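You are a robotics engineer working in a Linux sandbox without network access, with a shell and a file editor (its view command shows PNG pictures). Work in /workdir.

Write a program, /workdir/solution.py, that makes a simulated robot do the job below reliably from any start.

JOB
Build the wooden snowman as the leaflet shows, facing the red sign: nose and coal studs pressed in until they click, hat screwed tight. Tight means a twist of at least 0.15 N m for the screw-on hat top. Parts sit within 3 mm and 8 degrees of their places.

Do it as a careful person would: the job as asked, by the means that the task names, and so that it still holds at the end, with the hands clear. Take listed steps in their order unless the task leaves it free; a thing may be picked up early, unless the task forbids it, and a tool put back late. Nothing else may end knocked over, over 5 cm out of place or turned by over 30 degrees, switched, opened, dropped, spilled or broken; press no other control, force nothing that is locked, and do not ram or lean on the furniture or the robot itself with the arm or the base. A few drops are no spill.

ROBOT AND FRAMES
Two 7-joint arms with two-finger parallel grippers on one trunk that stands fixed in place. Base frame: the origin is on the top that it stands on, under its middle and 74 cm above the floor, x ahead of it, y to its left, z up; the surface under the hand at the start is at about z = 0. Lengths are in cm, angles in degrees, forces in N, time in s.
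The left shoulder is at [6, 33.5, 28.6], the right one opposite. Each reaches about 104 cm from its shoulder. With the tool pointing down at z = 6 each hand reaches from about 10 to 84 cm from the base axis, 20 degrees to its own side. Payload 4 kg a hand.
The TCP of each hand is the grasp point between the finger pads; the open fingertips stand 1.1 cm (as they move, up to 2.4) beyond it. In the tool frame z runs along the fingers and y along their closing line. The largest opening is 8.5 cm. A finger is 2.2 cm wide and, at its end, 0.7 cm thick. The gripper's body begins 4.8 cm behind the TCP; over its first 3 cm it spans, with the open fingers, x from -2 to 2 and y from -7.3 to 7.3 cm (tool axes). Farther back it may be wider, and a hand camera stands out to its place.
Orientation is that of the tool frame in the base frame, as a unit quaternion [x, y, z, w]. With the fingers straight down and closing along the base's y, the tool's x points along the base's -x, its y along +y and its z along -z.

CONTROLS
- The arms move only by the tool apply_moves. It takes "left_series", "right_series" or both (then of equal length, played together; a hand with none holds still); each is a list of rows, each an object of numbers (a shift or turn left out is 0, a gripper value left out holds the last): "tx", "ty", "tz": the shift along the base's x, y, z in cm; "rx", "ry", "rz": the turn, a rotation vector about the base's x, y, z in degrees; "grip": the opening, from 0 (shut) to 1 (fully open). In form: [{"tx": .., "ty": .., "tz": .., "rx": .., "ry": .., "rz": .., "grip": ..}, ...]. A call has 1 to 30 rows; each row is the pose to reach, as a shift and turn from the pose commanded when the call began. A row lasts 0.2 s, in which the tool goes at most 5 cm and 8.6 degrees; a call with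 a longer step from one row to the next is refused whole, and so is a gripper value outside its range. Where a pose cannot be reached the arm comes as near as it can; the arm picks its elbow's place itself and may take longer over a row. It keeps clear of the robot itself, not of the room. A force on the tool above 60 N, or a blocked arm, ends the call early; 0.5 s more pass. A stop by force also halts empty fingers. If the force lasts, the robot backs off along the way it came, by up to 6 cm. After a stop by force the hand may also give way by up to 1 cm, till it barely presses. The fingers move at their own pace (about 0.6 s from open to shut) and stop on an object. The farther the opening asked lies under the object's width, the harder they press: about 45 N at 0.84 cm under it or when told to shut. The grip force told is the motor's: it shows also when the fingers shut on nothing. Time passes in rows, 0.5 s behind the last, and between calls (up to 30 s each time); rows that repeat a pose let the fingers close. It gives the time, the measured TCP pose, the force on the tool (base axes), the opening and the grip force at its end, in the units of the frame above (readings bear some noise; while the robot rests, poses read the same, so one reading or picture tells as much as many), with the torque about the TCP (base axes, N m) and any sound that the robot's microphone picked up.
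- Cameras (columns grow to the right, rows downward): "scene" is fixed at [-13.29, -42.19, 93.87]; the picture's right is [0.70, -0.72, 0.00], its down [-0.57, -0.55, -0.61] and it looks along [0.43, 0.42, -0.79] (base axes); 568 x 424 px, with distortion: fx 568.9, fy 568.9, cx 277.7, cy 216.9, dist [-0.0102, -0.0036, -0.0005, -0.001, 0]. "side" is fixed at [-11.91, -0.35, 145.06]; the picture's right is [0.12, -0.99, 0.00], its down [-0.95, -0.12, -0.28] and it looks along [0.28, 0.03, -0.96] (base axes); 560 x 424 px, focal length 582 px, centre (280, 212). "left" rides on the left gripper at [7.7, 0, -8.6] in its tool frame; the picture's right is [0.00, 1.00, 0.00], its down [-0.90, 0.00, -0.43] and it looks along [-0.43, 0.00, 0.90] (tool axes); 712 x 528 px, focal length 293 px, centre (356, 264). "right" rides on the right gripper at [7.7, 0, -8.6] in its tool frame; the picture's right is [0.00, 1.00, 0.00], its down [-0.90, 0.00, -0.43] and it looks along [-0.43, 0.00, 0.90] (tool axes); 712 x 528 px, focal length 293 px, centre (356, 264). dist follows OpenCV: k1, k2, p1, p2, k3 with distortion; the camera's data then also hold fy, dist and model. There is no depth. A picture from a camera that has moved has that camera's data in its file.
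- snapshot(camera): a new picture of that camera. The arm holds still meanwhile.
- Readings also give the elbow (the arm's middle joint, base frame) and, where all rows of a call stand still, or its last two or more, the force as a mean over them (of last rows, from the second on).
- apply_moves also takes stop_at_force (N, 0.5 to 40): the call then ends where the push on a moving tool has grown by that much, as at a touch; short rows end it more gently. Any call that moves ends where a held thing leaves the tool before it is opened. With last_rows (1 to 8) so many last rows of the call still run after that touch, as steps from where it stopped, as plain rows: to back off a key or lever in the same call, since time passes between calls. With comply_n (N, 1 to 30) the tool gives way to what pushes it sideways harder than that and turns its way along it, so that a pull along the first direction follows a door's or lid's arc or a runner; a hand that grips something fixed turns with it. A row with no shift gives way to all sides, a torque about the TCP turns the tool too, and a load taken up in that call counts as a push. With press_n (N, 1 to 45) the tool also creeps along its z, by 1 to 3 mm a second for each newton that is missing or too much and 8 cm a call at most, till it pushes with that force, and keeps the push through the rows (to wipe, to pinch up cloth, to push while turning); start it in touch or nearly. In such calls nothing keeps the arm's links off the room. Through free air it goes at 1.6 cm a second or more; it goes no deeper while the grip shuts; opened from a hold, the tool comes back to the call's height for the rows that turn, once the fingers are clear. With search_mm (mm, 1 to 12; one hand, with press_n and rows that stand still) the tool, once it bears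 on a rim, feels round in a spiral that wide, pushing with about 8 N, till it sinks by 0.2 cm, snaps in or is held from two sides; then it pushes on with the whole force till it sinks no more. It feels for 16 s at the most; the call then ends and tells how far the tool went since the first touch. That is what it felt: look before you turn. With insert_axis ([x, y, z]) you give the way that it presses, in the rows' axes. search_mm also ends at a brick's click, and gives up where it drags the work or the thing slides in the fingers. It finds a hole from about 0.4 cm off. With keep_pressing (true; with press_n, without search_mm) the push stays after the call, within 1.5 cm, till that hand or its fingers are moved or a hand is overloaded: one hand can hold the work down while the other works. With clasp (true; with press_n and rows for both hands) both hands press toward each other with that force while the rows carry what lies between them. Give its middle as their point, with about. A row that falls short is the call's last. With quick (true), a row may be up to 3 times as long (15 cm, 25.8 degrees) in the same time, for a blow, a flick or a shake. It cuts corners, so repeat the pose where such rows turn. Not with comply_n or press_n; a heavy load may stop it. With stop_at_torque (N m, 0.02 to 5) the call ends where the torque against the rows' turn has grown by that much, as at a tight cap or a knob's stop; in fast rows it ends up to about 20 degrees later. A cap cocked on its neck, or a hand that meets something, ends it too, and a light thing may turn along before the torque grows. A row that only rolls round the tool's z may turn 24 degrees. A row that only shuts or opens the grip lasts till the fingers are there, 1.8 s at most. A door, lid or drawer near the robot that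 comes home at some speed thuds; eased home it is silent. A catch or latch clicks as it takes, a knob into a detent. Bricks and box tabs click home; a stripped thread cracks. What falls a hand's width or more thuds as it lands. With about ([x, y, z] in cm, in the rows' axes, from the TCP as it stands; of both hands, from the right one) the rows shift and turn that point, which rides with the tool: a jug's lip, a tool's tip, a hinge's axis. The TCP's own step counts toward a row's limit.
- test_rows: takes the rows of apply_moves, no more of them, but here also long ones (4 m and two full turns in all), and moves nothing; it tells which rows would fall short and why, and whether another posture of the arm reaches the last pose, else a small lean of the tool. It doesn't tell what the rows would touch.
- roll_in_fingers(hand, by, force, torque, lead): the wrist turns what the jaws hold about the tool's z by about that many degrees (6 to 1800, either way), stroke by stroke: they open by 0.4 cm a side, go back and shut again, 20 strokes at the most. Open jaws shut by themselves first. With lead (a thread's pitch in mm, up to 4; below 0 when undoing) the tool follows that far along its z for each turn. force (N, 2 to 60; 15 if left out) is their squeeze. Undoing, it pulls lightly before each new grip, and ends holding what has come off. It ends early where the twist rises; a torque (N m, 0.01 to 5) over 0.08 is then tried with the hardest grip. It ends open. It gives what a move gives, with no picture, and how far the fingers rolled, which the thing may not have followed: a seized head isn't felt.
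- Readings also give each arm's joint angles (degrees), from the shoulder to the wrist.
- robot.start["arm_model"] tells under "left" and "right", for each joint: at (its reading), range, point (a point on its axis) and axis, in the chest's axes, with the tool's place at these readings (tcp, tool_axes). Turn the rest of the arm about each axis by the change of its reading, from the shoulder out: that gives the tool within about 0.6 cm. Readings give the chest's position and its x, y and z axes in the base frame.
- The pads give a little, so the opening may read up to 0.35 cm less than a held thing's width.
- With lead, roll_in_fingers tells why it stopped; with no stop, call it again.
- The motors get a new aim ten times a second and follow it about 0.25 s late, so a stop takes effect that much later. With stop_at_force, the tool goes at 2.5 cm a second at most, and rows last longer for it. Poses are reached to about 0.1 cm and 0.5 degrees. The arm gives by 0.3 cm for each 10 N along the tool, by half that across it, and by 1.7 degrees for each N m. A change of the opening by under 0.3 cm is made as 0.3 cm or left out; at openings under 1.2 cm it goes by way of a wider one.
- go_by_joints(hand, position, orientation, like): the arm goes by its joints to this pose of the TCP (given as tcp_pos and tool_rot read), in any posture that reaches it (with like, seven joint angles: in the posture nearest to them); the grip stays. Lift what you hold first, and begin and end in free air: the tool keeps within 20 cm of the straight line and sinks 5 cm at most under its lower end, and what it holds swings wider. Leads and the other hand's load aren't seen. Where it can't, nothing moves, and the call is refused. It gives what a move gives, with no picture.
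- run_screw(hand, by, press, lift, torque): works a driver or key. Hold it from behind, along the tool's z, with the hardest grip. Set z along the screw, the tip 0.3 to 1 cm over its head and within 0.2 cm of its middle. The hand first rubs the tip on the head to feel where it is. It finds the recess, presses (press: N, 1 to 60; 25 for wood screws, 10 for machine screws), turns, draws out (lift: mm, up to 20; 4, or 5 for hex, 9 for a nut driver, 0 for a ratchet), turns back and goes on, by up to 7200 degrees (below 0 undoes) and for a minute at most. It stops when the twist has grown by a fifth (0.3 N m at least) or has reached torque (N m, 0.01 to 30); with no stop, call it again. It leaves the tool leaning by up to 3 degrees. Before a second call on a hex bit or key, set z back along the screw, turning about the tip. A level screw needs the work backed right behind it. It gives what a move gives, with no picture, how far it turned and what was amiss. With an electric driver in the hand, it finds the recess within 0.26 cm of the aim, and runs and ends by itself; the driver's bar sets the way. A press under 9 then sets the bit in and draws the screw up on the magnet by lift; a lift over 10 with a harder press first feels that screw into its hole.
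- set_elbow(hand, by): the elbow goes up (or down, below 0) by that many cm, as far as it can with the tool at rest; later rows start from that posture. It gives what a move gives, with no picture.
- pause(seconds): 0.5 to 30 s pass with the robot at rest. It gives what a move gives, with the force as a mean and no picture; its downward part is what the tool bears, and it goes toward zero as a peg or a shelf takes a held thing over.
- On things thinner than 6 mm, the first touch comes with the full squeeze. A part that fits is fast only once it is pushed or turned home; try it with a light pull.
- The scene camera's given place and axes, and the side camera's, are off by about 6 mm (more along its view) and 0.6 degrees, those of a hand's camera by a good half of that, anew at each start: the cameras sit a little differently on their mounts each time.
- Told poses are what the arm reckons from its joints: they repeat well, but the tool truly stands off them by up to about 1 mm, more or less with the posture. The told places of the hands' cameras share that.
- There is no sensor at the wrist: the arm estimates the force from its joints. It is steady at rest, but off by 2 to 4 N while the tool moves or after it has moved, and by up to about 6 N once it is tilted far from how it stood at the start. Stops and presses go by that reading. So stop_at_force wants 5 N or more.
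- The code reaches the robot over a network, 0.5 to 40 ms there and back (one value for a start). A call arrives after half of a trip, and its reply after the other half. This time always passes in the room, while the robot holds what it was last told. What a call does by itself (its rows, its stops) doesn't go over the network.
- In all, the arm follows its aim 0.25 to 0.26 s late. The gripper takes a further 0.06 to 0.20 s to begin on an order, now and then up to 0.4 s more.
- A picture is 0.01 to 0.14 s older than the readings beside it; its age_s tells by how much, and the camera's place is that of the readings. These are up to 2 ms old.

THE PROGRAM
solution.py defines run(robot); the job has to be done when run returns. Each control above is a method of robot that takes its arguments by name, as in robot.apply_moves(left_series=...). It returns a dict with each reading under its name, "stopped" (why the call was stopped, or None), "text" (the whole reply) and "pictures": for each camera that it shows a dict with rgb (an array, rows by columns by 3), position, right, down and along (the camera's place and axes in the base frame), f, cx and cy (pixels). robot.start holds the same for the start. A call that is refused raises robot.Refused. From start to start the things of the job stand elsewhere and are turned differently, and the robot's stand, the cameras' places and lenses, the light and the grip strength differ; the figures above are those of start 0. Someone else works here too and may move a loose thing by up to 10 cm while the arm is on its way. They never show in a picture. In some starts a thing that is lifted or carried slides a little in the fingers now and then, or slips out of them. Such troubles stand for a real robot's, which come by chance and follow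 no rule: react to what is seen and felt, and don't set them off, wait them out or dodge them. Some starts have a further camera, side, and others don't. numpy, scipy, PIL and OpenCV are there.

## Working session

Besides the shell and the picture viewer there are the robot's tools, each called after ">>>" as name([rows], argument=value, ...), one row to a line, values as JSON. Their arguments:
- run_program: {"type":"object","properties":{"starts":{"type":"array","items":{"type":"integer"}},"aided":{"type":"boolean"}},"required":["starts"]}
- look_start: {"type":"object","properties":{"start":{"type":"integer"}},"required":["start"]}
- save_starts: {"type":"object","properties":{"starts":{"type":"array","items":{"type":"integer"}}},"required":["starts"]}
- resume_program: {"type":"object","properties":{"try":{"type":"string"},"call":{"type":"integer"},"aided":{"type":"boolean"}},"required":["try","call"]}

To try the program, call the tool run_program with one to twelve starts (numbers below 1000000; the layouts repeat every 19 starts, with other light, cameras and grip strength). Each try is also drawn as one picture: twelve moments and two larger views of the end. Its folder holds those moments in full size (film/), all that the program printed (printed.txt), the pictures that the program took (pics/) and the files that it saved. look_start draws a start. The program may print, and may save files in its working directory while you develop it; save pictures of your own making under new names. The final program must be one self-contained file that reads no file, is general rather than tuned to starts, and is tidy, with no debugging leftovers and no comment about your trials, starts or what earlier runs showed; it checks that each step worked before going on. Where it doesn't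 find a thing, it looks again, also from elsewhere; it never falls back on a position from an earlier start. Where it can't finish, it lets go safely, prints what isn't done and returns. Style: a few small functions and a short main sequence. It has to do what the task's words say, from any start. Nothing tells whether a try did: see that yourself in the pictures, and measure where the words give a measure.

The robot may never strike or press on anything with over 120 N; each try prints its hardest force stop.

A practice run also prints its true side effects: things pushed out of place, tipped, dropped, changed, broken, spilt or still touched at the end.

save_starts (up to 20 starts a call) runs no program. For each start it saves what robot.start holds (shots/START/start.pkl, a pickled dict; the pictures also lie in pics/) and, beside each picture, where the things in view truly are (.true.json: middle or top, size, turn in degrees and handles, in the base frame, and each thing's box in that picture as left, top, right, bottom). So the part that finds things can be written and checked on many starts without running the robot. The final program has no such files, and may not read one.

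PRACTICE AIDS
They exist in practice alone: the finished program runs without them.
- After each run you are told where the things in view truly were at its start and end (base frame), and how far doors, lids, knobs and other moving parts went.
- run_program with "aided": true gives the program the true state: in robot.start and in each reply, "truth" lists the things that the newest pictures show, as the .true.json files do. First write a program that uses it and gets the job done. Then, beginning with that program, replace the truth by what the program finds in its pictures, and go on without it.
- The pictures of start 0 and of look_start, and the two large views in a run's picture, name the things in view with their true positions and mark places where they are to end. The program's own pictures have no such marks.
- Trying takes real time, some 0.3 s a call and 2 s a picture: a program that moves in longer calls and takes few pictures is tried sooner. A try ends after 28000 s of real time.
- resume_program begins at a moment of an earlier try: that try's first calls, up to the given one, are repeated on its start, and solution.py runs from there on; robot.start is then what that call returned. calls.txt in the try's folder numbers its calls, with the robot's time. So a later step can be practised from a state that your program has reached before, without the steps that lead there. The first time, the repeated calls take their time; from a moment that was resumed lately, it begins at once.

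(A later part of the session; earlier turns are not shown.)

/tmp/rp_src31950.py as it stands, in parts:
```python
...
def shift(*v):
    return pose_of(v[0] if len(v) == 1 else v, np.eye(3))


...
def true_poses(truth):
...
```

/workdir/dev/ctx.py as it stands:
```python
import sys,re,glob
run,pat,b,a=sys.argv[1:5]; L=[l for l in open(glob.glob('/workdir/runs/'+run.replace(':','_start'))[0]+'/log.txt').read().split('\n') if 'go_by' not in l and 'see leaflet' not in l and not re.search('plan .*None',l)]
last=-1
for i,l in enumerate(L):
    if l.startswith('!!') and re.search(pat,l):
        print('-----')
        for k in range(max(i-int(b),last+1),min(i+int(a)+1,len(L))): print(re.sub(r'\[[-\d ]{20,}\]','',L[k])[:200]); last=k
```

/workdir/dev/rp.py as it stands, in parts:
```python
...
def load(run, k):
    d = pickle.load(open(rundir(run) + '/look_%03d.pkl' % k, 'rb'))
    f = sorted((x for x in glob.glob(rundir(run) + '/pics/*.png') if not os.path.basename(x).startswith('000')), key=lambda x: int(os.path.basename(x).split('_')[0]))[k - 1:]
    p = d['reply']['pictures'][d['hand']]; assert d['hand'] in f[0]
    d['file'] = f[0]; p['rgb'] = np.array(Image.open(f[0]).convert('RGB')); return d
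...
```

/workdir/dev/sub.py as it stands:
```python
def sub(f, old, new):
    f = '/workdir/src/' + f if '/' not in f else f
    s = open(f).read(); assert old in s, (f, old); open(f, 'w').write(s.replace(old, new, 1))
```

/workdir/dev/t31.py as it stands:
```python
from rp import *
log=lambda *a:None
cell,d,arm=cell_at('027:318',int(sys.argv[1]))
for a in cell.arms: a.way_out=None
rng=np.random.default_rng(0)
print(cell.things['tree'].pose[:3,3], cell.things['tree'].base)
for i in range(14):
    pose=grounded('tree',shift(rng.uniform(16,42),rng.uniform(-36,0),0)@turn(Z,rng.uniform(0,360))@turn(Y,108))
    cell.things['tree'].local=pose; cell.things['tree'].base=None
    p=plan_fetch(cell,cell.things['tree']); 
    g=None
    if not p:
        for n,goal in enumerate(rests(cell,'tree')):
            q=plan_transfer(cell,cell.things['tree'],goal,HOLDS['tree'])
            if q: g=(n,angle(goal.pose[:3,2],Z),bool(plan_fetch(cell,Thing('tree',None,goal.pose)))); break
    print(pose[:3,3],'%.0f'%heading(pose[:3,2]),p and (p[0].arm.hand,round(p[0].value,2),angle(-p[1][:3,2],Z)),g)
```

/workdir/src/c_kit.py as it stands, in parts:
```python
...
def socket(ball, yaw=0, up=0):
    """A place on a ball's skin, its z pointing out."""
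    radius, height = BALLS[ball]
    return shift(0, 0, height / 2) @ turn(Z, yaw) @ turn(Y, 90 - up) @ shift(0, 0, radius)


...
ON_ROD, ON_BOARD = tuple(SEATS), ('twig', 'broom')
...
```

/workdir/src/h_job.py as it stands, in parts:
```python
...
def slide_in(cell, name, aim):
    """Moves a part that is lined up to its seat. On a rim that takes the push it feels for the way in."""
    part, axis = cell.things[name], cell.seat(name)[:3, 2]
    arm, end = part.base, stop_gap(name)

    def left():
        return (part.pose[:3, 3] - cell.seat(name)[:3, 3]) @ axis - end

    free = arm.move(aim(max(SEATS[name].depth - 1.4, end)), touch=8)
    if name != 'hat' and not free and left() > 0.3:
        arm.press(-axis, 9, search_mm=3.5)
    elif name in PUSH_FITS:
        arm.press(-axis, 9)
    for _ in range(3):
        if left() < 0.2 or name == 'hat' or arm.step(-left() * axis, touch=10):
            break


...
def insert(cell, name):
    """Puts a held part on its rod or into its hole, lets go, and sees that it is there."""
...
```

```bash
cd /workdir/dev; export OMP_NUM_THREADS=1; time python t31.py 138
```

```text
[30.15 -6.47  2.04] None
   plan tree [ 32.56 -26.29   2.28] [31.88 19.03  0.93] None 0.1s
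   plan tree [22.78 -7.09  2.33] [31.88 19.03  0.93] ('left', 0.61, 'h', 2.6, 'tilt 65', 'cam', 'high') 0.4s
   plan tree [ 32.56 -26.29   2.28] [22.78 -7.09  2.33] None 0.1s
   plan tree [25.54 -6.28  2.33] [31.88 19.03  0.93] None 0.3s
   plan tree [27.17 -1.81  2.33] [31.88 19.03  0.93] ('left', 0.45, 'h', 2.6, 'tilt 50', 'cam', 'low') 0.3s
   plan tree [ 32.56 -26.29   2.28] [27.17 -1.81  2.33] None 0.1s
   plan tree [21.11 -5.31  2.33] [31.88 19.03  0.93] None 0.2s
   plan tree [16.56 -5.62  2.33] [31.88 19.03  0.93] ('left', 0.62, 'h', 2.6, 'tilt 65', 'cam', 'high') 0.3s
   plan tree [ 32.56 -26.29   2.28] [16.56 -5.62  2.33] None 0.1s
   plan tree [26.07 -4.55  2.33] [31.88 19.03  0.93] ('left', 0.63, 'h', 2.6, 'tilt 65', 'cam', 'high') 0.4s
   plan tree [ 32.56 -26.29   2.28] [26.07 -4.55  2.33] None 0.1s
   plan tree [18.36 -6.73  2.68] [31.88 19.03  0.93] None 0.2s
   plan tree [ 17.95 -10.52   2.68] [31.88 19.03  0.93] None 0.2s
   plan tree [ 30.73 -11.46   2.68] [31.88 19.03  0.93] None 0.4s
   plan tree [ 16.02 -12.53   3.18] [31.88 19.03  0.93] None 0.2s
   plan tree [ 20.53 -19.06   3.18] [31.88 19.03  0.93] None 0.1s
   plan tree [ 43.38 -12.56   3.18] [31.88 19.03  0.93] None 0.4s
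   plan tree [25.   -6.    0.05] [31.88 19.03  0.93] ('left', 0.59, 'h', 2.6, 'tilt 35', 'cam', 'low') 2.5s
   plan tree [ 32.56 -26.29   2.28] [25.   -6.    0.05] None 0.1s
   plan tree [28.   -6.    0.05] [31.88 19.03  0.93] ('left', 0.59, 'h', 2.6, 'tilt 20', 'cam', 'low') 2.6s
   plan tree [ 32.56 -26.29   2.28] [28.   -6.    0.05] None 0.1s
   plan tree [25.   -3.    0.05] [31.88 19.03  0.93] ('left', 0.6, 'h', 2.6, 'tilt 20', 'cam', 'low') 2.6s
   plan tree [ 32.56 -26.29   2.28] [25.   -3.    0.05] None 0.1s
   plan tree [22.   -3.    0.05] [31.88 19.03  0.93] ('left', 0.58, 'h', 2.6, 'tilt 35', 'cam', 'low') 2.7s
   plan tree [ 32.56 -26.29   2.28] [22.   -3.    0.05] None 0.1s
   plan tree [19.   -6.    0.05] [31.88 19.03  0.93] ('left', 0.57, 'h', 2.6, 'tilt 35', 'cam', 'low') 2.5s
   plan tree [ 32.56 -26.29   2.28] [19.   -6.    0.05] None 0.1s
   plan tree [28.   -3.    0.05] [31.88 19.03  0.93] ('left', 0.6, 'h', 2.6, 'tilt 20', 'cam', 'low') 2.6s
   plan tree [ 32.56 -26.29   2.28] [28.   -3.    0.05] None 0.1s
   plan tree [16.  -6.   0.4] [31.88 19.03  0.93] ('left', 0.55, 'h', 2.6, 'tilt 35', 'cam', 'low') 2.3s
   plan tree [ 32.56 -26.29   2.28] [16.  -6.   0.4] None 0.1s
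   plan tree [16.  -9.   0.4] [31.88 19.03  0.93] ('left', 0.54, 'h', 2.6, 'tilt 35', 'cam', 'low') 2.3s
   plan tree [ 32.56 -26.29   2.28] [16.  -9.   0.4] None 0.1s
   plan tree [31.  -9.   0.4] [31.88 19.03  0.93] ('left', 0.6, 'h', 2.6, 'tilt 20', 'cam', 'low') 2.7s
   plan tree [ 32.56 -26.29   2.28] [31.  -9.   0.4] None 0.1s
   plan tree [ 16.  -15.    0.9] [31.88 19.03  0.93] ('left', 0.52, 'h', 2.6, 'tilt 35', 'cam', 'low') 2.3s
   plan tree [ 32.56 -26.29   2.28] [ 16.  -15.    0.9] None 0.1s
   plan tree [ 19.  -21.    0.9] [31.88 19.03  0.93] ('right', 0.54, 'h', 2.6, 'tilt 20', 'cam', 'low') 2.4s
   plan tree [ 32.56 -26.29   2.28] [ 19.  -21.    0.9] None 0.1s
   plan tree [ 43.  -15.    0.9] [31.88 19.03  0.93] ('right', 0.53, 'h', 2.6, 'tilt 20', 'cam', 'low') 2.2s
   plan tree [ 32.56 -26.29   2.28] [ 43.  -15.    0.9] None 0.1s
   plan tree [22.88 -7.21  2.5 ] [31.88 19.03  0.93] ('left', 0.68, 'h', 2.6, 'tilt 65', 'cam', 'high') 0.3s
   plan tree [ 32.56 -26.29   2.28] [22.88 -7.21  2.5 ] None 0.1s
   plan tree [29.47 -7.95  2.5 ] [31.88 19.03  0.93] None 0.4s
   plan tree [27.42 -2.7   2.5 ] [31.88 19.03  0.93] None 0.3s
   plan tree [24.19 -4.09  2.5 ] [31.88 19.03  0.93] None 0.3s
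   plan tree [16.64 -6.62  2.5 ] [31.88 19.03  0.93] ('left', 0.67, 'h', 2.6, 'tilt 65', 'cam', 'high') 0.3s
   plan tree [ 32.56 -26.29   2.28] [16.64 -6.62  2.5 ] None 0.1s
   plan tree [27.16 -5.29  2.5 ] [31.88 19.03  0.93] None 0.2s
   plan tree [13.7  -5.17  2.85] [31.88 19.03  0.93] ('left', 0.54, 'h', 2.6, 'tilt 65', 'cam', 'high') 0.5s
   plan tree [ 32.56 -26.29   2.28] [13.7  -5.17  2.85] None 0.1s
   plan tree [ 14.72 -11.08   2.85] [31.88 19.03  0.93] ('left', 0.45, 'h', 2.6, 'tilt 65', 'cam', 'high') 0.6s
   plan tree [ 32.56 -26.29   2.28] [ 14.72 -11.08   2.85] None 0.1s
   plan tree [29.54 -7.04  2.85] [31.88 19.03  0.93] None 0.5s
   plan tree [ 14.93 -12.8    3.35] [31.88 19.03  0.93] None 0.3s
   plan tree [ 20.9  -22.54   3.35] [31.88 19.03  0.93] None 0.3s
   plan tree [ 45.39 -15.51   3.35] [31.88 19.03  0.93] ('left', 0.47, 'h', 2.6, 'tilt 65', 'cam', 'high') 0.6s
   plan tree [ 32.56 -26.29   2.28] [ 45.39 -15.51   3.35] None 0.1s
   plan tree [ 32.56 -26.29   2.28] [22.78 -7.09  2.33] None 0.1s
   plan tree [ 32.56 -26.29   2.28] [25.54 -6.28  2.33] None 0.1s
   plan tree [ 32.56 -26.29   2.28] [27.17 -1.81  2.33] None 0.1s
   plan tree [ 32.56 -26.29   2.28] [21.11 -5.31  2.33] None 0.1s
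   plan tree [ 32.56 -26.29   2.28] [16.56 -5.62  2.33] None 0.1s
   plan tree [ 32.56 -26.29   2.28] [26.07 -4.55  2.33] None 0.1s
   plan tree [ 32.56 -26.29   2.28] [18.36 -6.73  2.68] None 0.1s
   plan tree [ 32.56 -26.29   2.28] [ 17.95 -10.52   2.68] None 0.1s
   plan tree [ 32.56 -26.29   2.28] [ 30.73 -11.46   2.68] None 0.1s
   plan tree [ 32.56 -26.29   2.28] [ 16.02 -12.53   3.18] None 0.1s
   plan tree [ 32.56 -26.29   2.28] [ 20.53 -19.06   3.18] None 0.1s
   plan tree [ 32.56 -26.29   2.28] [ 43.38 -12.56   3.18] None 0.1s
   plan tree [ 32.56 -26.29   2.28] [25.   -6.    0.05] None 0.1s
   plan tree [ 32.56 -26.29   2.28] [28.   -6.    0.05] None 0.1s
   plan tree [ 32.56 -26.29   2.28] [25.   -3.    0.05] None 0.1s
   plan tree [ 32.56 -26.29   2.28] [22.   -3.    0.05] None 0.1s
   plan tree [ 32.56 -26.29   2.28] [19.   -6.    0.05] None 0.1s
   plan tree [ 32.56 -26.29   2.28] [28.   -3.    0.05] None 0.1s
   plan tree [ 32.56 -26.29   2.28] [16.  -6.   0.4] None 0.1s
   plan tree [ 32.56 -26.29   2.28] [16.  -9.   0.4] None 0.1s
   plan tree [ 32.56 -26.29   2.28] [31.  -9.   0.4] None 0.1s
   plan tree [ 32.56 -26.29   2.28] [ 16.  -15.    0.9] None 0.1s
   plan tree [ 32.56 -26.29   2.28] [ 19.  -21.    0.9] None 0.1s
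   plan tree [ 32.56 -26.29   2.28] [ 43.  -15.    0.9] None 0.1s
   plan tree [ 32.56 -26.29   2.28] [22.88 -7.21  2.5 ] None 0.1s
   plan tree [ 32.56 -26.29   2.28] [29.47 -7.95  2.5 ] None 0.1s
   plan tree [ 32.56 -26.29   2.28] [27.42 -2.7   2.5 ] None 0.1s
   plan tree [ 32.56 -26.29   2.28] [24.19 -4.09  2.5 ] None 0.1s
   plan tree [ 32.56 -26.29   2.28] [16.64 -6.62  2.5 ] None 0.1s
   plan tree [ 32.56 -26.29   2.28] [27.16 -5.29  2.5 ] None 0.1s
   plan tree [ 32.56 -26.29   2.28] [13.7  -5.17  2.85] None 0.1s
   plan tree [ 32.56 -26.29   2.28] [ 14.72 -11.08   2.85] None 0.1s
   plan tree [ 32.56 -26.29   2.28] [29.54 -7.04  2.85] None 0.1s
   plan tree [ 32.56 -26.29   2.28] [ 14.93 -12.8    3.35] None 0.1s
   plan tree [ 32.56 -26.29   2.28] [ 20.9  -22.54   3.35] None 0.1s
   plan tree [ 32.56 -26.29   2.28] [ 45.39 -15.51   3.35] None 0.1s
[ 32.56 -26.29   2.28] 15 None None
   plan tree [16.43 -6.72  2.28] [31.88 19.03  0.93] ('left', 0.51, 'h', 2.6, 'tilt 65', 'cam', 'high') 0.4s
[16.43 -6.72  2.28] -31 ('left', np.float64(0.51), np.float64(65.00000000005346)) None
   plan tree [31.77 -9.74  2.28] [31.88 19.03  0.93] None 0.2s
   plan tree [30.74 -8.46  2.33] [31.88 19.03  0.93] None 0.2s
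   plan tree [29.86 -7.63  2.33] [31.88 19.03  0.93] None 0.4s
   plan tree [24.83 -8.47  2.33] [31.88 19.03  0.93] None 0.4s
   plan tree [23.98 -4.49  2.33] [31.88 19.03  0.93] None 0.3s
   plan tree [13.67 -5.19  2.33] [31.88 19.03  0.93] ('left', 0.48, 'h', 2.6, 'tilt 50', 'cam', 'low') 0.5s
   plan tree [31.77 -9.74  2.28] [13.67 -5.19  2.33] ('right', 0.74, 'h', 2.6, 'tilt 108', 'cam', 'high') 0.2s
   plan tree [13.67 -5.19  2.33] [31.88 19.03  0.93] ('left', 0.5, 'h', 2.6, 'tilt 65', 'cam', 'high') 0.4s
[31.77 -9.74  2.28] -164 None (0, np.float64(107.99999999996277), True)
   plan tree [40.31 -6.63  2.28] [31.88 19.03  0.93] None 0.1s
   plan tree [31.46 -8.43  2.33] [31.88 19.03  0.93] None 0.3s
   plan tree [24.58 -3.56  2.33] [31.88 19.03  0.93] None 0.3s
   plan tree [36.06 -7.37  2.33] [31.88 19.03  0.93] None 0.4s
   plan tree [22.45 -5.43  2.33] [31.88 19.03  0.93] None 0.4s
   plan tree [27.45 -2.7   2.33] [31.88 19.03  0.93] None 0.3s
   plan tree [36.98 -8.47  2.33] [31.88 19.03  0.93] None 0.4s
   plan tree [31.64 -3.75  2.68] [31.88 19.03  0.93] None 0.3s
   plan tree [26.97 -7.51  2.68] [31.88 19.03  0.93] None 0.3s
   plan tree [27.56 -6.57  2.68] [31.88 19.03  0.93] None 0.5s
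   plan tree [22.77 -1.07  3.18] [31.88 19.03  0.93] ('left', 0.63, 'h', 2.6, 'tilt 65', 'cam', 'high') 0.5s
   plan tree [40.31 -6.63  2.28] [22.77 -1.07  3.18] None 0.1s
   plan tree [36.34 36.62  3.18] [31.88 19.03  0.93] ('left', 0.71, 'h', 2.6, 'tilt 50', 'cam', 'low') 0.2s
   plan tree [40.31 -6.63  2.28] [36.34 36.62  3.18] None 0.1s
   plan tree [ 15.1  -12.7    3.18] [31.88 19.03  0.93] None 0.2s
   plan tree [31.   -6.    0.05] [31.88 19.03  0.93] ('left', 0.6, 'h', 2.6, 'tilt 20', 'cam', 'low') 2.9s
   plan tree [40.31 -6.63  2.28] [31.   -6.    0.05] None 0.1s
   plan tree [25.   -6.    0.05] [31.88 19.03  0.93] ('left', 0.59, 'h', 2.6, 'tilt 20', 'cam', 'low') 2.5s
   plan tree [40.31 -6.63  2.28] [25.   -6.    0.05] None 0.1s
   plan tree [34.   -6.    0.05] [31.88 19.03  0.93] ('left', 0.61, 'h', 2.6, 'tilt 20', 'cam', 'low') 3.0s
   plan tree [40.31 -6.63  2.28] [34.   -6.    0.05] None 0.1s
   plan tree [22.   -3.    0.05] [31.88 19.03  0.93] ('left', 0.58, 'h', 2.6, 'tilt 35', 'cam', 'low') 2.8s
   plan tree [40.31 -6.63  2.28] [22.   -3.    0.05] None 0.1s
   plan tree [25.   -3.    0.05] [31.88 19.03  0.93] ('left', 0.59, 'h', 2.6, 'tilt 20', 'cam', 'low') 2.6s
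   plan tree [40.31 -6.63  2.28] [25.   -3.    0.05] None 0.1s
   plan tree [37.   -6.    0.05] [31.88 19.03  0.93] ('left', 0.62, 'h', 2.6, 'tilt 20', 'cam', 'low') 2.8s
   plan tree [40.31 -6.63  2.28] [37.   -6.    0.05] None 0.1s
   plan tree [34.  -3.   0.4] [31.88 19.03  0.93] ('left', 0.62, 'h', 2.6, 'tilt 20', 'cam', 'low') 2.8s
   plan tree [40.31 -6.63  2.28] [34.  -3.   0.4] None 0.1s
   plan tree [25.  -9.   0.4] [31.88 19.03  0.93] ('left', 0.58, 'h', 2.6, 'tilt 35', 'cam', 'low') 2.8s
   plan tree [40.31 -6.63  2.28] [25.  -9.   0.4] None 0.1s
   plan tree [28.  -9.   0.4] [31.88 19.03  0.93] ('left', 0.59, 'h', 2.6, 'tilt 20', 'cam', 'low') 2.7s
   plan tree [40.31 -6.63  2.28] [28.  -9.   0.4] None 0.1s
   plan tree [25.   0.   0.9] [31.88 19.03  0.93] ('left', 0.62, 'h', 2.6, 'tilt 20', 'cam', 'low') 2.7s
   plan tree [40.31 -6.63  2.28] [25.   0.   0.9] None 0.1s
   plan tree [37.  39.   0.9] [31.88 19.03  0.93] ('left', 0.61, 'h', 2.6, 'tilt 20', 'cam', 'low') 2.0s
   plan tree [40.31 -6.63  2.28] [37.  39.   0.9] None 0.1s
   plan tree [ 16.  -15.    0.9] [31.88 19.03  0.93] ('right', 0.53, 'h', 2.6, 'tilt 20', 'cam', 'low') 2.3s
   plan tree [40.31 -6.63  2.28] [ 16.  -15.    0.9] None 0.1s
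   plan tree [30.66 -3.58  2.5 ] [31.88 19.03  0.93] None 0.4s
   plan tree [22.56 -6.19  2.5 ] [31.88 19.03  0.93] None 0.3s
   plan tree [33.86 -3.56  2.5 ] [31.88 19.03  0.93] None 0.3s
   plan tree [22.14 -0.56  2.5 ] [31.88 19.03  0.93] ('left', 0.42, 'h', 2.6, 'tilt 65', 'cam', 'high') 0.4s
   plan tree [40.31 -6.63  2.28] [22.14 -0.56  2.5 ] None 0.1s
   plan tree [24.42 -0.63  2.5 ] [31.88 19.03  0.93] None 0.4s
   plan tree [34.96 -7.34  2.5 ] [31.88 19.03  0.93] None 0.2s
   plan tree [31.85 -4.16  2.85] [31.88 19.03  0.93] None 0.3s
   plan tree [ 27.22 -10.03   2.85] [31.88 19.03  0.93] None 0.4s
   plan tree [ 30.18 -10.1    2.85] [31.88 19.03  0.93] None 0.5s
   plan tree [26.99  1.42  3.35] [31.88 19.03  0.93] ('left', 0.47, 'h', 2.6, 'tilt 50', 'cam', 'low') 0.4s
   plan tree [40.31 -6.63  2.28] [26.99  1.42  3.35] None 0.1s
   plan tree [35.05 37.53  3.35] [31.88 19.03  0.93] ('left', 0.61, 'h', 2.6, 'tilt 65', 'cam', 'high') 0.2s
   plan tree [40.31 -6.63  2.28] [35.05 37.53  3.35] None 0.1s
   plan tree [ 14.47 -16.9    3.35] [31.88 19.03  0.93] ('left', 0.56, 'h', 2.6, 'tilt 65', 'cam', 'high') 0.5s
   plan tree [40.31 -6.63  2.28] [ 14.47 -16.9    3.35] None 0.1s
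   plan tree [40.31 -6.63  2.28] [31.46 -8.43  2.33] None 0.1s
   plan tree [40.31 -6.63  2.28] [24.58 -3.56  2.33] None 0.1s
   plan tree [40.31 -6.63  2.28] [36.06 -7.37  2.33] None 0.1s
   plan tree [40.31 -6.63  2.28] [22.45 -5.43  2.33] None 0.1s
   plan tree [40.31 -6.63  2.28] [27.45 -2.7   2.33] None 0.1s
   plan tree [40.31 -6.63  2.28] [36.98 -8.47  2.33] None 0.1s
   plan tree [40.31 -6.63  2.28] [31.64 -3.75  2.68] None 0.1s
   plan tree [40.31 -6.63  2.28] [26.97 -7.51  2.68] None 0.1s
   plan tree [40.31 -6.63  2.28] [27.56 -6.57  2.68] None 0.1s
   plan tree [40.31 -6.63  2.28] [22.77 -1.07  3.18] None 0.1s
   plan tree [40.31 -6.63  2.28] [36.34 36.62  3.18] None 0.1s
   plan tree [40.31 -6.63  2.28] [ 15.1  -12.7    3.18] None 0.1s
   plan tree [40.31 -6.63  2.28] [31.   -6.    0.05] None 0.1s
   plan tree [40.31 -6.63  2.28] [25.   -6.    0.05] None 0.1s
   plan tree [40.31 -6.63  2.28] [34.   -6.    0.05] None 0.1s
   plan tree [40.31 -6.63  2.28] [22.   -3.    0.05] None 0.1s
   plan tree [40.31 -6.63  2.28] [25.   -3.    0.05] None 0.1s
   plan tree [40.31 -6.63  2.28] [37.   -6.    0.05] None 0.1s
   plan tree [40.31 -6.63  2.28] [34.  -3.   0.4] None 0.1s
   plan tree [40.31 -6.63  2.28] [25.  -9.   0.4] None 0.1s
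   plan tree [40.31 -6.63  2.28] [28.  -9.   0.4] None 0.1s
   plan tree [40.31 -6.63  2.28] [25.   0.   0.9] None 0.1s
   plan tree [40.31 -6.63  2.28] [37.  39.   0.9] None 0.1s
   plan tree [40.31 -6.63  2.28] [ 16.  -15.    0.9] None 0.1s
   plan tree [40.31 -6.63  2.28] [30.66 -3.58  2.5 ] None 0.1s
   plan tree [40.31 -6.63  2.28] [22.56 -6.19  2.5 ] None 0.1s
   plan tree [40.31 -6.63  2.28] [33.86 -3.56  2.5 ] None 0.1s
   plan tree [40.31 -6.63  2.28] [22.14 -0.56  2.5 ] None 0.1s
   plan tree [40.31 -6.63  2.28] [24.42 -0.63  2.5 ] None 0.1s
   plan tree [40.31 -6.63  2.28] [34.96 -7.34  2.5 ] None 0.1s
   plan tree [40.31 -6.63  2.28] [31.85 -4.16  2.85] None 0.1s
   plan tree [40.31 -6.63  2.28] [ 27.22 -10.03   2.85] None 0.1s
   plan tree [40.31 -6.63  2.28] [ 30.18 -10.1    2.85] None 0.1s
   plan tree [40.31 -6.63  2.28] [26.99  1.42  3.35] None 0.1s
   plan tree [40.31 -6.63  2.28] [35.05 37.53  3.35] None 0.1s
   plan tree [40.31 -6.63  2.28] [ 14.47 -16.9    3.35] None 0.1s
[40.31 -6.63  2.28] 1 None None
   plan tree [ 38.29 -34.79   2.28] [31.88 19.03  0.93] None 0.3s
   plan tree [25.53 -6.16  2.33] [31.88 19.03  0.93] None 0.3s
   plan tree [28.81 -4.86  2.33] [31.88 19.03  0.93] None 0.3s
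   plan tree [33.59 -3.56  2.33] [31.88 19.03  0.93] None 0.3s
   plan tree [16.67 -3.82  2.33] [31.88 19.03  0.93] ('left', 0.64, 'h', 2.6, 'tilt 65', 'cam', 'high') 0.4s
   plan tree [ 38.29 -34.79   2.28] [16.67 -3.82  2.33] ('right', 0.75, 'h', 2.6, 'tilt 65', 'cam', 'low') 0.1s
< truncated lines 206-417 >
...19.03  0.93] ('left', 0.26, 'h', 2.6, 'tilt 65', 'cam', 'high') 0.5s
   plan tree [ 33.9  -22.     2.28] [ 21.2  -10.88   2.68] None 0.1s
   plan tree [14.86 -9.8   2.68] [31.88 19.03  0.93] None 0.4s
   plan tree [21.08 -2.29  2.68] [31.88 19.03  0.93] None 0.3s
   plan tree [ 13.53 -14.92   3.18] [31.88 19.03  0.93] ('left', 0.51, 'h', 2.6, 'tilt 50', 'cam', 'low') 0.5s
   plan tree [ 33.9  -22.     2.28] [ 13.53 -14.92   3.18] None 0.1s
   plan tree [ 16.66 -20.21   3.18] [31.88 19.03  0.93] ('left', 0.32, 'h', 2.6, 'tilt 65', 'cam', 'high') 0.6s
   plan tree [ 33.9  -22.     2.28] [ 16.66 -20.21   3.18] None 0.1s
   plan tree [ 23.59 -13.1    3.18] [31.88 19.03  0.93] None 0.1s
   plan tree [28.   -6.    0.05] [31.88 19.03  0.93] ('left', 0.59, 'h', 2.6, 'tilt 35', 'cam', 'low') 2.9s
   plan tree [ 33.9  -22.     2.28] [28.   -6.    0.05] None 0.1s
   plan tree [31.   -6.    0.05] [31.88 19.03  0.93] ('left', 0.61, 'h', 2.6, 'tilt 20', 'cam', 'low') 3.1s
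   plan tree [ 33.9  -22.     2.28] [31.   -6.    0.05] None 0.1s
   plan tree [25.   -6.    0.05] [31.88 19.03  0.93] ('left', 0.59, 'h', 2.6, 'tilt 20', 'cam', 'low') 2.8s
   plan tree [ 33.9  -22.     2.28] [25.   -6.    0.05] None 0.1s
   plan tree [22.   -3.    0.05] [31.88 19.03  0.93] ('left', 0.58, 'h', 2.6, 'tilt 20', 'cam', 'low') 3.2s
   plan tree [ 33.9  -22.     2.28] [22.   -3.    0.05] None 0.1s
   plan tree [25.   -3.    0.05] [31.88 19.03  0.93] ('left', 0.61, 'h', 2.6, 'tilt 20', 'cam', 'low') 2.9s
   plan tree [ 33.9  -22.     2.28] [25.   -3.    0.05] None 0.1s
   plan tree [19.    0.    0.05] [31.88 19.03  0.93] ('left', 0.58, 'h', 2.6, 'tilt 35', 'cam', 'low') 3.1s
   plan tree [ 33.9  -22.     2.28] [19.    0.    0.05] None 0.1s
   plan tree [ 19.  -12.    0.4] [31.88 19.03  0.93] ('left', 0.55, 'h', 2.6, 'tilt 35', 'cam', 'low') 2.9s
   plan tree [ 33.9  -22.     2.28] [ 19.  -12.    0.4] None 0.1s
   plan tree [ 16.  -12.    0.4] [31.88 19.03  0.93] ('left', 0.52, 'h', 2.6, 'tilt 35', 'cam', 'low') 2.6s
   plan tree [ 33.9  -22.     2.28] [ 16.  -12.    0.4] None 0.1s
   plan tree [22.   0.   0.4] [31.88 19.03  0.93] ('left', 0.6, 'h', 2.6, 'tilt 20', 'cam', 'low') 3.0s
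   plan tree [ 33.9  -22.     2.28] [22.   0.   0.4] None 0.1s
   plan tree [ 16.  -15.    0.9] [31.88 19.03  0.93] ('right', 0.53, 'h', 2.6, 'tilt 20', 'cam', 'low') 2.6s
   plan tree [ 33.9  -22.     2.28] [ 16.  -15.    0.9] None 0.1s
   plan tree [ 19.  -21.    0.9] [31.88 19.03  0.93] ('right', 0.53, 'h', 2.6, 'tilt 20', 'cam', 'low') 2.7s
   plan tree [ 33.9  -22.     2.28] [ 19.  -21.    0.9] None 0.1s
   plan tree [ 22.  -15.    0.9] [31.88 19.03  0.93] ('left', 0.57, 'h', 2.6, 'tilt 35', 'cam', 'low') 3.1s
   plan tree [ 33.9  -22.     2.28] [ 22.  -15.    0.9] None 0.1s
   plan tree [26.43 -7.87  2.5 ] [31.88 19.03  0.93] ('left', 0.67, 'h', 2.6, 'tilt 65', 'cam', 'high') 0.4s
   plan tree [ 33.9  -22.     2.28] [26.43 -7.87  2.5 ] None 0.1s
   plan tree [33.44 -5.89  2.5 ] [31.88 19.03  0.93] ('left', 0.37, 'h', 2.6, 'tilt 65', 'cam', 'high') 0.6s
   plan tree [ 33.9  -22.     2.28] [33.44 -5.89  2.5 ] None 0.1s
   plan tree [24.29 -8.34  2.5 ] [31.88 19.03  0.93] None 0.4s
   plan tree [22.96 -5.25  2.5 ] [31.88 19.03  0.93] None 0.3s
   plan tree [26.27 -0.92  2.5 ] [31.88 19.03  0.93] None 0.3s
   plan tree [18.03  2.24  2.5 ] [31.88 19.03  0.93] ('left', 0.56, 'h', 2.6, 'tilt 65', 'cam', 'high') 0.5s
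   plan tree [ 33.9  -22.     2.28] [18.03  2.24  2.5 ] None 0.1s
   plan tree [20.26 -9.91  2.85] [31.88 19.03  0.93] None 0.1s
   plan tree [ 18.37 -11.4    2.85] [31.88 19.03  0.93] ('left', 0.3, 'h', 2.6, 'tilt 65', 'cam', 'high') 0.5s
   plan tree [ 33.9  -22.     2.28] [ 18.37 -11.4    2.85] None 0.1s
   plan tree [24.38  0.55  2.85] [31.88 19.03  0.93] None 0.3s
   plan tree [ 16.18 -17.44   3.35] [31.88 19.03  0.93] None 0.5s
   plan tree [ 18.09 -18.73   3.35] [31.88 19.03  0.93] None 0.4s
   plan tree [ 24.38 -15.54   3.35] [31.88 19.03  0.93] ('left', 0.32, 'h', 2.6, 'tilt 65', 'cam', 'high') 0.6s
   plan tree [ 33.9  -22.     2.28] [ 24.38 -15.54   3.35] None 0.1s
   plan tree [ 33.9  -22.     2.28] [30.02 -7.42  2.33] None 0.1s
   plan tree [ 33.9  -22.     2.28] [33.12 -4.72  2.33] None 0.1s
   plan tree [ 33.9  -22.     2.28] [24.78 -8.46  2.33] None 0.1s
   plan tree [ 33.9  -22.     2.28] [22.91 -5.3   2.33] None 0.1s
   plan tree [ 33.9  -22.     2.28] [27.41 -3.53  2.33] None 0.1s
   plan tree [ 33.9  -22.     2.28] [17.4  -1.89  2.33] None 0.1s
   plan tree [ 33.9  -22.     2.28] [ 21.2  -10.88   2.68] None 0.1s
   plan tree [ 33.9  -22.     2.28] [14.86 -9.8   2.68] None 0.1s
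   plan tree [ 33.9  -22.     2.28] [21.08 -2.29  2.68] None 0.1s
   plan tree [ 33.9  -22.     2.28] [ 13.53 -14.92   3.18] None 0.1s
   plan tree [ 33.9  -22.     2.28] [ 16.66 -20.21   3.18] None 0.1s
   plan tree [ 33.9  -22.     2.28] [ 23.59 -13.1    3.18] None 0.1s
   plan tree [ 33.9  -22.     2.28] [28.   -6.    0.05] None 0.1s
   plan tree [ 33.9  -22.     2.28] [31.   -6.    0.05] None 0.1s
   plan tree [ 33.9  -22.     2.28] [25.   -6.    0.05] None 0.1s
   plan tree [ 33.9  -22.     2.28] [22.   -3.    0.05] None 0.1s
   plan tree [ 33.9  -22.     2.28] [25.   -3.    0.05] None 0.1s
   plan tree [ 33.9  -22.     2.28] [19.    0.    0.05] None 0.1s
   plan tree [ 33.9  -22.     2.28] [ 19.  -12.    0.4] None 0.1s
   plan tree [ 33.9  -22.     2.28] [ 16.  -12.    0.4] None 0.1s
   plan tree [ 33.9  -22.     2.28] [22.   0.   0.4] None 0.1s
   plan tree [ 33.9  -22.     2.28] [ 16.  -15.    0.9] None 0.1s
   plan tree [ 33.9  -22.     2.28] [ 19.  -21.    0.9] None 0.1s
   plan tree [ 33.9  -22.     2.28] [ 22.  -15.    0.9] None 0.1s
   plan tree [ 33.9  -22.     2.28] [26.43 -7.87  2.5 ] None 0.1s
   plan tree [ 33.9  -22.     2.28] [33.44 -5.89  2.5 ] None 0.1s
   plan tree [ 33.9  -22.     2.28] [24.29 -8.34  2.5 ] None 0.1s
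   plan tree [ 33.9  -22.     2.28] [22.96 -5.25  2.5 ] None 0.1s
   plan tree [ 33.9  -22.     2.28] [26.27 -0.92  2.5 ] None 0.1s
   plan tree [ 33.9  -22.     2.28] [18.03  2.24  2.5 ] None 0.1s
   plan tree [ 33.9  -22.     2.28] [20.26 -9.91  2.85] None 0.1s
   plan tree [ 33.9  -22.     2.28] [ 18.37 -11.4    2.85] None 0.1s
   plan tree [ 33.9  -22.     2.28] [24.38  0.55  2.85] None 0.1s
   plan tree [ 33.9  -22.     2.28] [ 16.18 -17.44   3.35] None 0.1s
   plan tree [ 33.9  -22.     2.28] [ 18.09 -18.73   3.35] None 0.1s
   plan tree [ 33.9  -22.     2.28] [ 24.38 -15.54   3.35] None 0.1s
[ 33.9  -22.     2.28] 49 None None
   plan tree [ 34.76 -17.09   2.28] [31.88 19.03  0.93] None 0.1s
   plan tree [29.75 -8.13  2.33] [31.88 19.03  0.93] ('left', 0.65, 'h', 2.6, 'tilt 65', 'cam', 'high') 0.5s
   plan tree [ 34.76 -17.09   2.28] [29.75 -8.13  2.33] None 0.1s
   plan tree [35.87 -4.38  2.33] [31.88 19.03  0.93] None 0.3s
   plan tree [24.71 -3.54  2.33] [31.88 19.03  0.93] ('left', 0.11, 'h', 2.6, 'tilt 65', 'cam', 'high') 0.4s
   plan tree [ 34.76 -17.09   2.28] [24.71 -3.54  2.33] None 0.1s
   plan tree [19.78 -0.65  2.33] [31.88 19.03  0.93] None 0.3s
   plan tree [37.92 -5.3   2.33] [31.88 19.03  0.93] None 0.3s
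   plan tree [19.55 -9.33  2.33] [31.88 19.03  0.93] ('left', 0.59, 'h', 2.6, 'tilt 65', 'cam', 'high') 0.4s
   plan tree [ 34.76 -17.09   2.28] [19.55 -9.33  2.33] None 0.1s
   plan tree [18.44 -5.61  2.68] [31.88 19.03  0.93] None 0.3s
   plan tree [ 17.26 -10.25   2.68] [31.88 19.03  0.93] ('left', 0.17, 'h', 2.6, 'tilt 65', 'cam', 'high') 0.6s
   plan tree [ 34.76 -17.09   2.28] [ 17.26 -10.25   2.68] None 0.1s
   plan tree [31.59 -9.53  2.68] [31.88 19.03  0.93] None 0.3s
   plan tree [34.76 -7.96  3.18] [31.88 19.03  0.93] None 0.3s
   plan tree [25.84 -1.2   3.18] [31.88 19.03  0.93] None 0.5s
   plan tree [41.94 -7.53  3.18] [31.88 19.03  0.93] ('left', 0.49, 'h', 2.6, 'tilt 65', 'cam', 'high') 0.8s
   plan tree [ 34.76 -17.09   2.28] [41.94 -7.53  3.18] None 0.1s
   plan tree [31.   -6.    0.05] [31.88 19.03  0.93] ('left', 0.61, 'h', 2.6, 'tilt 20', 'cam', 'low') 3.2s
   plan tree [ 34.76 -17.09   2.28] [31.   -6.    0.05] None 0.1s
   plan tree [34.   -6.    0.05] [31.88 19.03  0.93] ('left', 0.61, 'h', 2.6, 'tilt 20', 'cam', 'low') 3.3s
   plan tree [ 34.76 -17.09   2.28] [34.   -6.    0.05] None 0.1s
   plan tree [25.   -6.    0.05] [31.88 19.03  0.93] ('left', 0.59, 'h', 2.6, 'tilt 20', 'cam', 'low') 2.8s
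   plan tree [ 34.76 -17.09   2.28] [25.   -6.    0.05] None 0.1s
   plan tree [19.   -3.    0.05] [31.88 19.03  0.93] ('left', 0.56, 'h', 2.6, 'tilt 20', 'cam', 'low') 2.9s
   plan tree [ 34.76 -17.09   2.28] [19.   -3.    0.05] None 0.1s
   plan tree [37.   -3.    0.05] [31.88 19.03  0.93] ('left', 0.61, 'h', 2.6, 'tilt 20', 'cam', 'low') 3.2s
   plan tree [ 34.76 -17.09   2.28] [37.   -3.    0.05] None 0.1s
   plan tree [22.   -9.    0.05] [31.88 19.03  0.93] ('left', 0.58, 'h', 2.6, 'tilt 35', 'cam', 'low') 2.7s
   plan tree [ 34.76 -17.09   2.28] [22.   -9.    0.05] None 0.1s
   plan tree [16.  -6.   0.4] [31.88 19.03  0.93] ('left', 0.55, 'h', 2.6, 'tilt 35', 'cam', 'low') 2.7s
   plan tree [ 34.76 -17.09   2.28] [16.  -6.   0.4] None 0.1s
   plan tree [ 19.  -12.    0.4] [31.88 19.03  0.93] ('left', 0.54, 'h', 2.6, 'tilt 35', 'cam', 'low') 2.8s
   plan tree [ 34.76 -17.09   2.28] [ 19.  -12.    0.4] None 0.1s
   plan tree [34.  -9.   0.4] [31.88 19.03  0.93] ('left', 0.6, 'h', 2.6, 'tilt 20', 'cam', 'low') 3.0s
   plan tree [ 34.76 -17.09   2.28] [34.  -9.   0.4] None 0.1s
   plan tree [37.  -9.   0.9] [31.88 19.03  0.93] ('left', 0.62, 'h', 2.6, 'tilt 20', 'cam', 'low') 3.0s
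   plan tree [ 34.76 -17.09   2.28] [37.  -9.   0.9] None 0.1s
   plan tree [28.   0.   0.9] [31.88 19.03  0.93] ('left', 0.62, 'h', 2.6, 'tilt 20', 'cam', 'low') 3.0s
   plan tree [ 34.76 -17.09   2.28] [28.   0.   0.9] None 0.1s
   plan tree [40.  -6.   0.9] [31.88 19.03  0.93] ('left', 0.6, 'h', 2.6, 'tilt 20', 'cam', 'low') 2.7s
   plan tree [ 34.76 -17.09   2.28] [40.  -6.   0.9] None 0.1s
   plan tree [29.4  -7.84  2.5 ] [31.88 19.03  0.93] ('left', 0.68, 'h', 2.6, 'tilt 65', 'cam', 'high') 0.4s
   plan tree [ 34.76 -17.09   2.28] [29.4  -7.84  2.5 ] None 0.1s
   plan tree [35.08 -8.19  2.5 ] [31.88 19.03  0.93] None 0.4s
   plan tree [23.87 -3.84  2.5 ] [31.88 19.03  0.93] None 0.4s
   plan tree [20.32 -5.05  2.5 ] [31.88 19.03  0.93] None 0.3s
   plan tree [34.75 -3.95  2.5 ] [31.88 19.03  0.93] None 0.2s
   plan tree [24.41 -9.4   2.5 ] [31.88 19.03  0.93] None 0.3s
   plan tree [18.41 -6.42  2.85] [31.88 19.03  0.93] None 0.2s
   plan tree [18.91 -9.56  2.85] [31.88 19.03  0.93] None 0.3s
   plan tree [ 32.54 -10.96   2.85] [31.88 19.03  0.93] ('left', 0.67, 'h', 2.6, 'tilt 65', 'cam', 'high') 0.4s
   plan tree [ 34.76 -17.09   2.28] [ 32.54 -10.96   2.85] None 0.1s
   plan tree [ 35.09 -10.53   3.35] [31.88 19.03  0.93] None 0.3s
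   plan tree [26.72  2.08  3.35] [31.88 19.03  0.93] ('left', 0.42, 'h', 2.6, 'tilt 65', 'cam', 'high') 0.6s
   plan tree [ 34.76 -17.09   2.28] [26.72  2.08  3.35] None 0.1s
   plan tree [39.91 -8.44  3.35] [31.88 19.03  0.93] None 0.5s
   plan tree [ 34.76 -17.09   2.28] [29.75 -8.13  2.33] None 0.1s
   plan tree [ 34.76 -17.09   2.28] [35.87 -4.38  2.33] None 0.1s
   plan tree [ 34.76 -17.09   2.28] [24.71 -3.54  2.33] None 0.1s
   plan tree [ 34.76 -17.09   2.28] [19.78 -0.65  2.33] None 0.1s
   plan tree [ 34.76 -17.09   2.28] [37.92 -5.3   2.33] None 0.1s
   plan tree [ 34.76 -17.09   2.28] [19.55 -9.33  2.33] None 0.1s
   plan tree [ 34.76 -17.09   2.28] [18.44 -5.61  2.68] None 0.1s
   plan tree [ 34.76 -17.09   2.28] [ 17.26 -10.25   2.68] None 0.1s
   plan tree [ 34.76 -17.09   2.28] [31.59 -9.53  2.68] None 0.1s
   plan tree [ 34.76 -17.09   2.28] [34.76 -7.96  3.18] None 0.1s
   plan tree [ 34.76 -17.09   2.28] [25.84 -1.2   3.18] None 0.1s
   plan tree [ 34.76 -17.09   2.28] [41.94 -7.53  3.18] None 0.1s
   plan tree [ 34.76 -17.09   2.28] [31.   -6.    0.05] None 0.1s
   plan tree [ 34.76 -17.09   2.28] [34.   -6.    0.05] None 0.1s
   plan tree [ 34.76 -17.09   2.28] [25.   -6.    0.05] None 0.1s
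   plan tree [ 34.76 -17.09   2.28] [19.   -3.    0.05] None 0.1s
   plan tree [ 34.76 -17.09   2.28] [37.   -3.    0.05] None 0.1s
   plan tree [ 34.76 -17.09   2.28] [22.   -9.    0.05] None 0.1s
   plan tree [ 34.76 -17.09   2.28] [16.  -6.   0.4] None 0.1s
   plan tree [ 34.76 -17.09   2.28] [ 19.  -12.    0.4] None 0.1s
   plan tree [ 34.76 -17.09   2.28] [34.  -9.   0.4] None 0.1s
   plan tree [ 34.76 -17.09   2.28] [37.  -9.   0.9] None 0.1s
   plan tree [ 34.76 -17.09   2.28] [28.   0.   0.9] None 0.1s
   plan tree [ 34.76 -17.09   2.28] [40.  -6.   0.9] None 0.1s
   plan tree [ 34.76 -17.09   2.28] [29.4  -7.84  2.5 ] None 0.1s
   plan tree [ 34.76 -17.09   2.28] [35.08 -8.19  2.5 ] None 0.1s
   plan tree [ 34.76 -17.09   2.28] [23.87 -3.84  2.5 ] None 0.1s
   plan tree [ 34.76 -17.09   2.28] [20.32 -5.05  2.5 ] None 0.1s
   plan tree [ 34.76 -17.09   2.28] [34.75 -3.95  2.5 ] None 0.1s
   plan tree [ 34.76 -17.09   2.28] [24.41 -9.4   2.5 ] None 0.1s
   plan tree [ 34.76 -17.09   2.28] [18.41 -6.42  2.85] None 0.1s
   plan tree [ 34.76 -17.09   2.28] [18.91 -9.56  2.85] None 0.1s
   plan tree [ 34.76 -17.09   2.28] [ 32.54 -10.96   2.85] None 0.1s
   plan tree [ 34.76 -17.09   2.28] [ 35.09 -10.53   3.35] None 0.1s
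   plan tree [ 34.76 -17.09   2.28] [26.72  2.08  3.35] None 0.1s
   plan tree [ 34.76 -17.09   2.28] [39.91 -8.44  3.35] None 0.1s
[ 34.76 -17.09   2.28] 112 None None
   plan tree [28.63 -3.98  2.28] [31.88 19.03  0.93] None 0.3s
   plan tree [25.61 -6.64  2.33] [31.88 19.03  0.93] None 0.3s
   plan tree [26.19 -8.17  2.33] [31.88 19.03  0.93] None 0.4s
   plan tree [19.63 -2.31  2.33] [31.88 19.03  0.93] ('left', 0.61, 'h', 2.6, 'tilt 65', 'cam', 'high') 0.4s
   plan tree [28.63 -3.98  2.28] [19.63 -2.31  2.33] ('right', 0.92, 'h', 2.6, 'tilt 80', 'cam', 'high') 0.1s
   plan tree [19.63 -2.31  2.33] [31.88 19.03  0.93] ('left', 0.58, 'h', 2.6, 'tilt 65', 'cam', 'high') 0.4s
[28.63 -3.98  2.28] -24 None (0, np.float64(107.99999999996277), True)
   plan tree [ 25.3  -15.42   2.28] [31.88 19.03  0.93] None 0.5s
   plan tree [23.72 -8.11  2.33] [31.88 19.03  0.93] None 0.4s
   plan tree [30.83 -8.47  2.33] [31.88 19.03  0.93] None 0.2s
   plan tree [23.79 -4.7   2.33] [31.88 19.03  0.93] None 0.3s
   plan tree [36.1  -7.3   2.33] [31.88 19.03  0.93] None 0.5s
   plan tree [14.42 -1.9   2.33] [31.88 19.03  0.93] None 0.3s
   plan tree [28.45 -0.57  2.33] [31.88 19.03  0.93] ('left', 0.49, 'h', 2.6, 'tilt 65', 'cam', 'high') 0.4s
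   plan tree [ 25.3  -15.42   2.28] [28.45 -0.57  2.33] ('right', 0.71, 'h', 2.6, 'tilt 108', 'cam', 'high') 0.3s
   plan tree [28.45 -0.57  2.33] [31.88 19.03  0.93] ('left', 0.46, 'h', 2.6, 'tilt 65', 'cam', 'high') 0.5s
[ 25.3  -15.42   2.28] 116 None (0, np.float64(107.99999999996277), True)
real	4m43.563s
user	4m34.268s
sys	0m9.211s
```

```bash
cd /workdir/dev; export OMP_NUM_THREADS=1; cat > /tmp/e.py <<'E'
import sys; sys.path.insert(0,'/workdir/dev')
from sub import sub
for b in ('big','middle','head'):
    sub('c_kit.py', "socket('%s') @ shift(0, 0, -1.03)"%b, "socket('%s') @ shift(.04, 0, -1.03)"%b)
sub('h_job.py', '''    for _ in range(3):
        if left() < 0.2''', '''    for _ in range(6 if name in ON_ROD else 3):
        if left() < 0.2''')
E
python /tmp/e.py; cd ..; python dev/ctx.py 027:313 'slipped|missed' 9 0 | cut -c1-150; python dev/ctx.py 027:328 'stand' 5 0 | cut -c1-150
```

```text
-----
[31] 96s apply l [10.   61.98 37.97] F [ 1.5 -0.7  1.1] w 2.2     
[36] look 7 left stand
     see stand * 1 0.98 0.00 244 0.98
     err stand[ 0.08  0.11 -0.  ]-0
[37] 106s apply l [33.09  7.21 24.94] F [0.3 0.2 1.1] w 2.2     
[38] 110s apply l [33.11  7.17 18.04] F [ 1.6 -1.2  1.1] w 2.2  {'stop_at_force': 12}   
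[39] 111s apply l [33.09  7.17 18.04] F [ 0.4 -0.1  1.5] w 2.2     
[40] 112s apply l [33.08  7.15 18.03] F [ 0.6 -0.9  0.9] w 0.75     
[41] 114s apply l [33.12  7.2  21.59] F [0.4 0.1 0.5] w 0.0    stopped in row 5 (left hand): the held thing left the tool; the commanded pose is now t
!! take the part slipped out of the fingers
-----
   way to the scarf left 0.75 z [-0. -0. -1.] x [ 0.87  0.5  -0.  ]
[186] 382s apply l [27.13 11.44 20.93] F [ 0.2 -0.6 -1.7] w 5.13     
[193] look 35 left scarf
     see scarf * 1 0.87 0.01 57 1.00
     err scarf[-0.08 -0.17 -0.05]0
[194] 395s apply l [44.38 33.51  9.47] F [ 1.7 -0.5  0.4] w 5.13     
[195] 399s apply l [44.37 33.59  2.4 ] F [-0.1 -0.7  0.9] w 5.13  {'stop_at_force': 12}   
[196] 400s apply l [44.4  33.48  2.41] F [0.7 0.5 1.5] w 5.13     
[197] 401s apply l [44.44 33.53  2.44] F [ 1.  -1.2  0.4] w 0.0     
!! take the fingers missed the scarf
-----
   locate twig1 3.5 0.4
   locate twig2 2.7 -0.2
   locate nose 3.6 2.7 0.5
   locate stud1 2.8 2.2 1.7
   locate stud2 2.5 2.2 1.7
!! search the stand is not in sight
-----
   way to the stand right 0.88 z [-0. -0. -1.] x [ 0.07  1.   -0.  ]
[86] 220s apply r [39.9  -8.98 13.9 ] F [0.1 0.3 0.3] w 2.24     
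[89] look 17 right stand
     refit stand 0.07
     see stand * 1 0.35 0.45 232 0.07
!! take not where it should be: stand
```

```bash
cd /workdir; grep -v 'go_by\|see leaflet' runs/027_start313/log.txt | sed -E 's/\[[-0-9 ]{20,}\]//' | grep -A14 'fingers missed the scarf' | cut -c1-130; echo; grep -v 'go_by\|see leaflet' runs/027_start328/log.txt | sed -E 's/\[[-0-9 ]{20,}\]//' | grep -n 'stand' | head -24 | cut -c1-130
```

```text
!! take the fingers missed the scarf
[198] 403s apply l [44.49 33.52  2.37] F [ 1.3 -0.5 -0.1] w 5.16     
[199] 405s apply l [44.32 33.5  10.43] F [ 0.3  0.7 -1. ] w 5.16     
>> search scarf
   way to look there left 0.97 z [ 0.35 -0.61 -0.71] x [ 0.35 -0.61  0.71]
[202] look 36 left
   way to look there left 0.97 z [ 0.18  0.18 -0.97] x [-0.68 -0.68 -0.26]
[207] look 37 left
   locate scarf 5.5 2.9
>> straighten middle
   way to turn the middle ball left 0.98 z [-0.55 -0.38 -0.74] x [ 0.61  0.43 -0.67]
[210] 434s apply l [37.07 15.56 14.72] F [1.2 1.6 1.1] w 6.35     
[211] look 38 left middle
     see middle * 1 0.94 0.01 65 1.00
     see stand * 1 0.99 0.00 255 0.94

1:>> search stand
15:   locate stand 0.3
34:!! search the stand is not in sight
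35:>> search stand
49:   locate stand 6.9
57:>> set_up stand
80:>> set_up stand
81:>> set_aside stand
82:   plan stand [21.43 -6.19  0.  ] [32.    7.    0.05] ('right', 0.88, 'h', 16.5, 'tilt 0', 'cam', 'low') 0.4s
83:>> take stand
84:   way to the stand right 0.88 z [-0. -0. -1.] x [ 0.07  1.   -0.  ]
86:[89] look 17 right stand
87:     refit stand 0.07
88:     see stand * 1 0.35 0.45 232 0.07
89:!! take not where it should be: stand
90:>> search stand
103:>> search stand
108:   locate stand 8.0
110:>> set_up stand
111:>> set_aside stand
112:   plan stand [26.86 -6.06  0.  ] [32.    7.    0.05] ('right', 1.05, 'h', 16.5, 'tilt 0', 'cam', 'low') 0.3s
113:>> take stand
114:   way to the stand right 1.05 z [-0. -0. -1.] x [ 0.1  1.  -0. ]
115:[124] look 24 right stand
```

```bash
cd /workdir/dev; export OMP_NUM_THREADS=1; python - <<'E'
from rp import *
for k in (35,36,37):
    d=load('027:313',k); print(k,[ (t['centre'],t['tilt']) for n,T,t in true_poses(d['reply']['truth']) if n=='scarf'])
E
cd ..; grep -v 'go_by' runs/027_start313/log.txt | sed -E 's/\[[-0-9 ]{20,}\]//' | grep -A12 '>> take scarf' | tail -9 | cut -c1-130
```

```text
35 [([44.5, 33.6, 0.5], 0)]
36 [([43.2, 25.4, 0.5], 0)]
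37 [([43.2, 25.4, 0.5], 0)]
     see scarf * 1 0.88 0.01 57 0.98
     err scarf[ 0.07 -0.11 -0.05]0
[233] 468s apply l [43.33 25.38  9.39] F [0.3 1.2 0.6] w 5.16     
[234] 471s apply l [43.27 25.38  2.39] F [-0.3 -0.2  0.6] w 5.16  {'stop_at_force': 12}   
[235] 472s apply l [43.28 25.39  2.52] F [1.8 0.4 0.5] w 5.16     
[236] 474s apply l [43.28 25.4   2.51] F [1.8 0.4 0.5] w 3.71     
[237] 476s apply l [43.29 25.39  6.06] F [ 0.3  2.3 -0.4] w 3.71     
>> insert scarf
   way to the place of the scarf left 0.89 z [ 0. -0. -1.] x [ 0.57 -0.82  0.  ]
```

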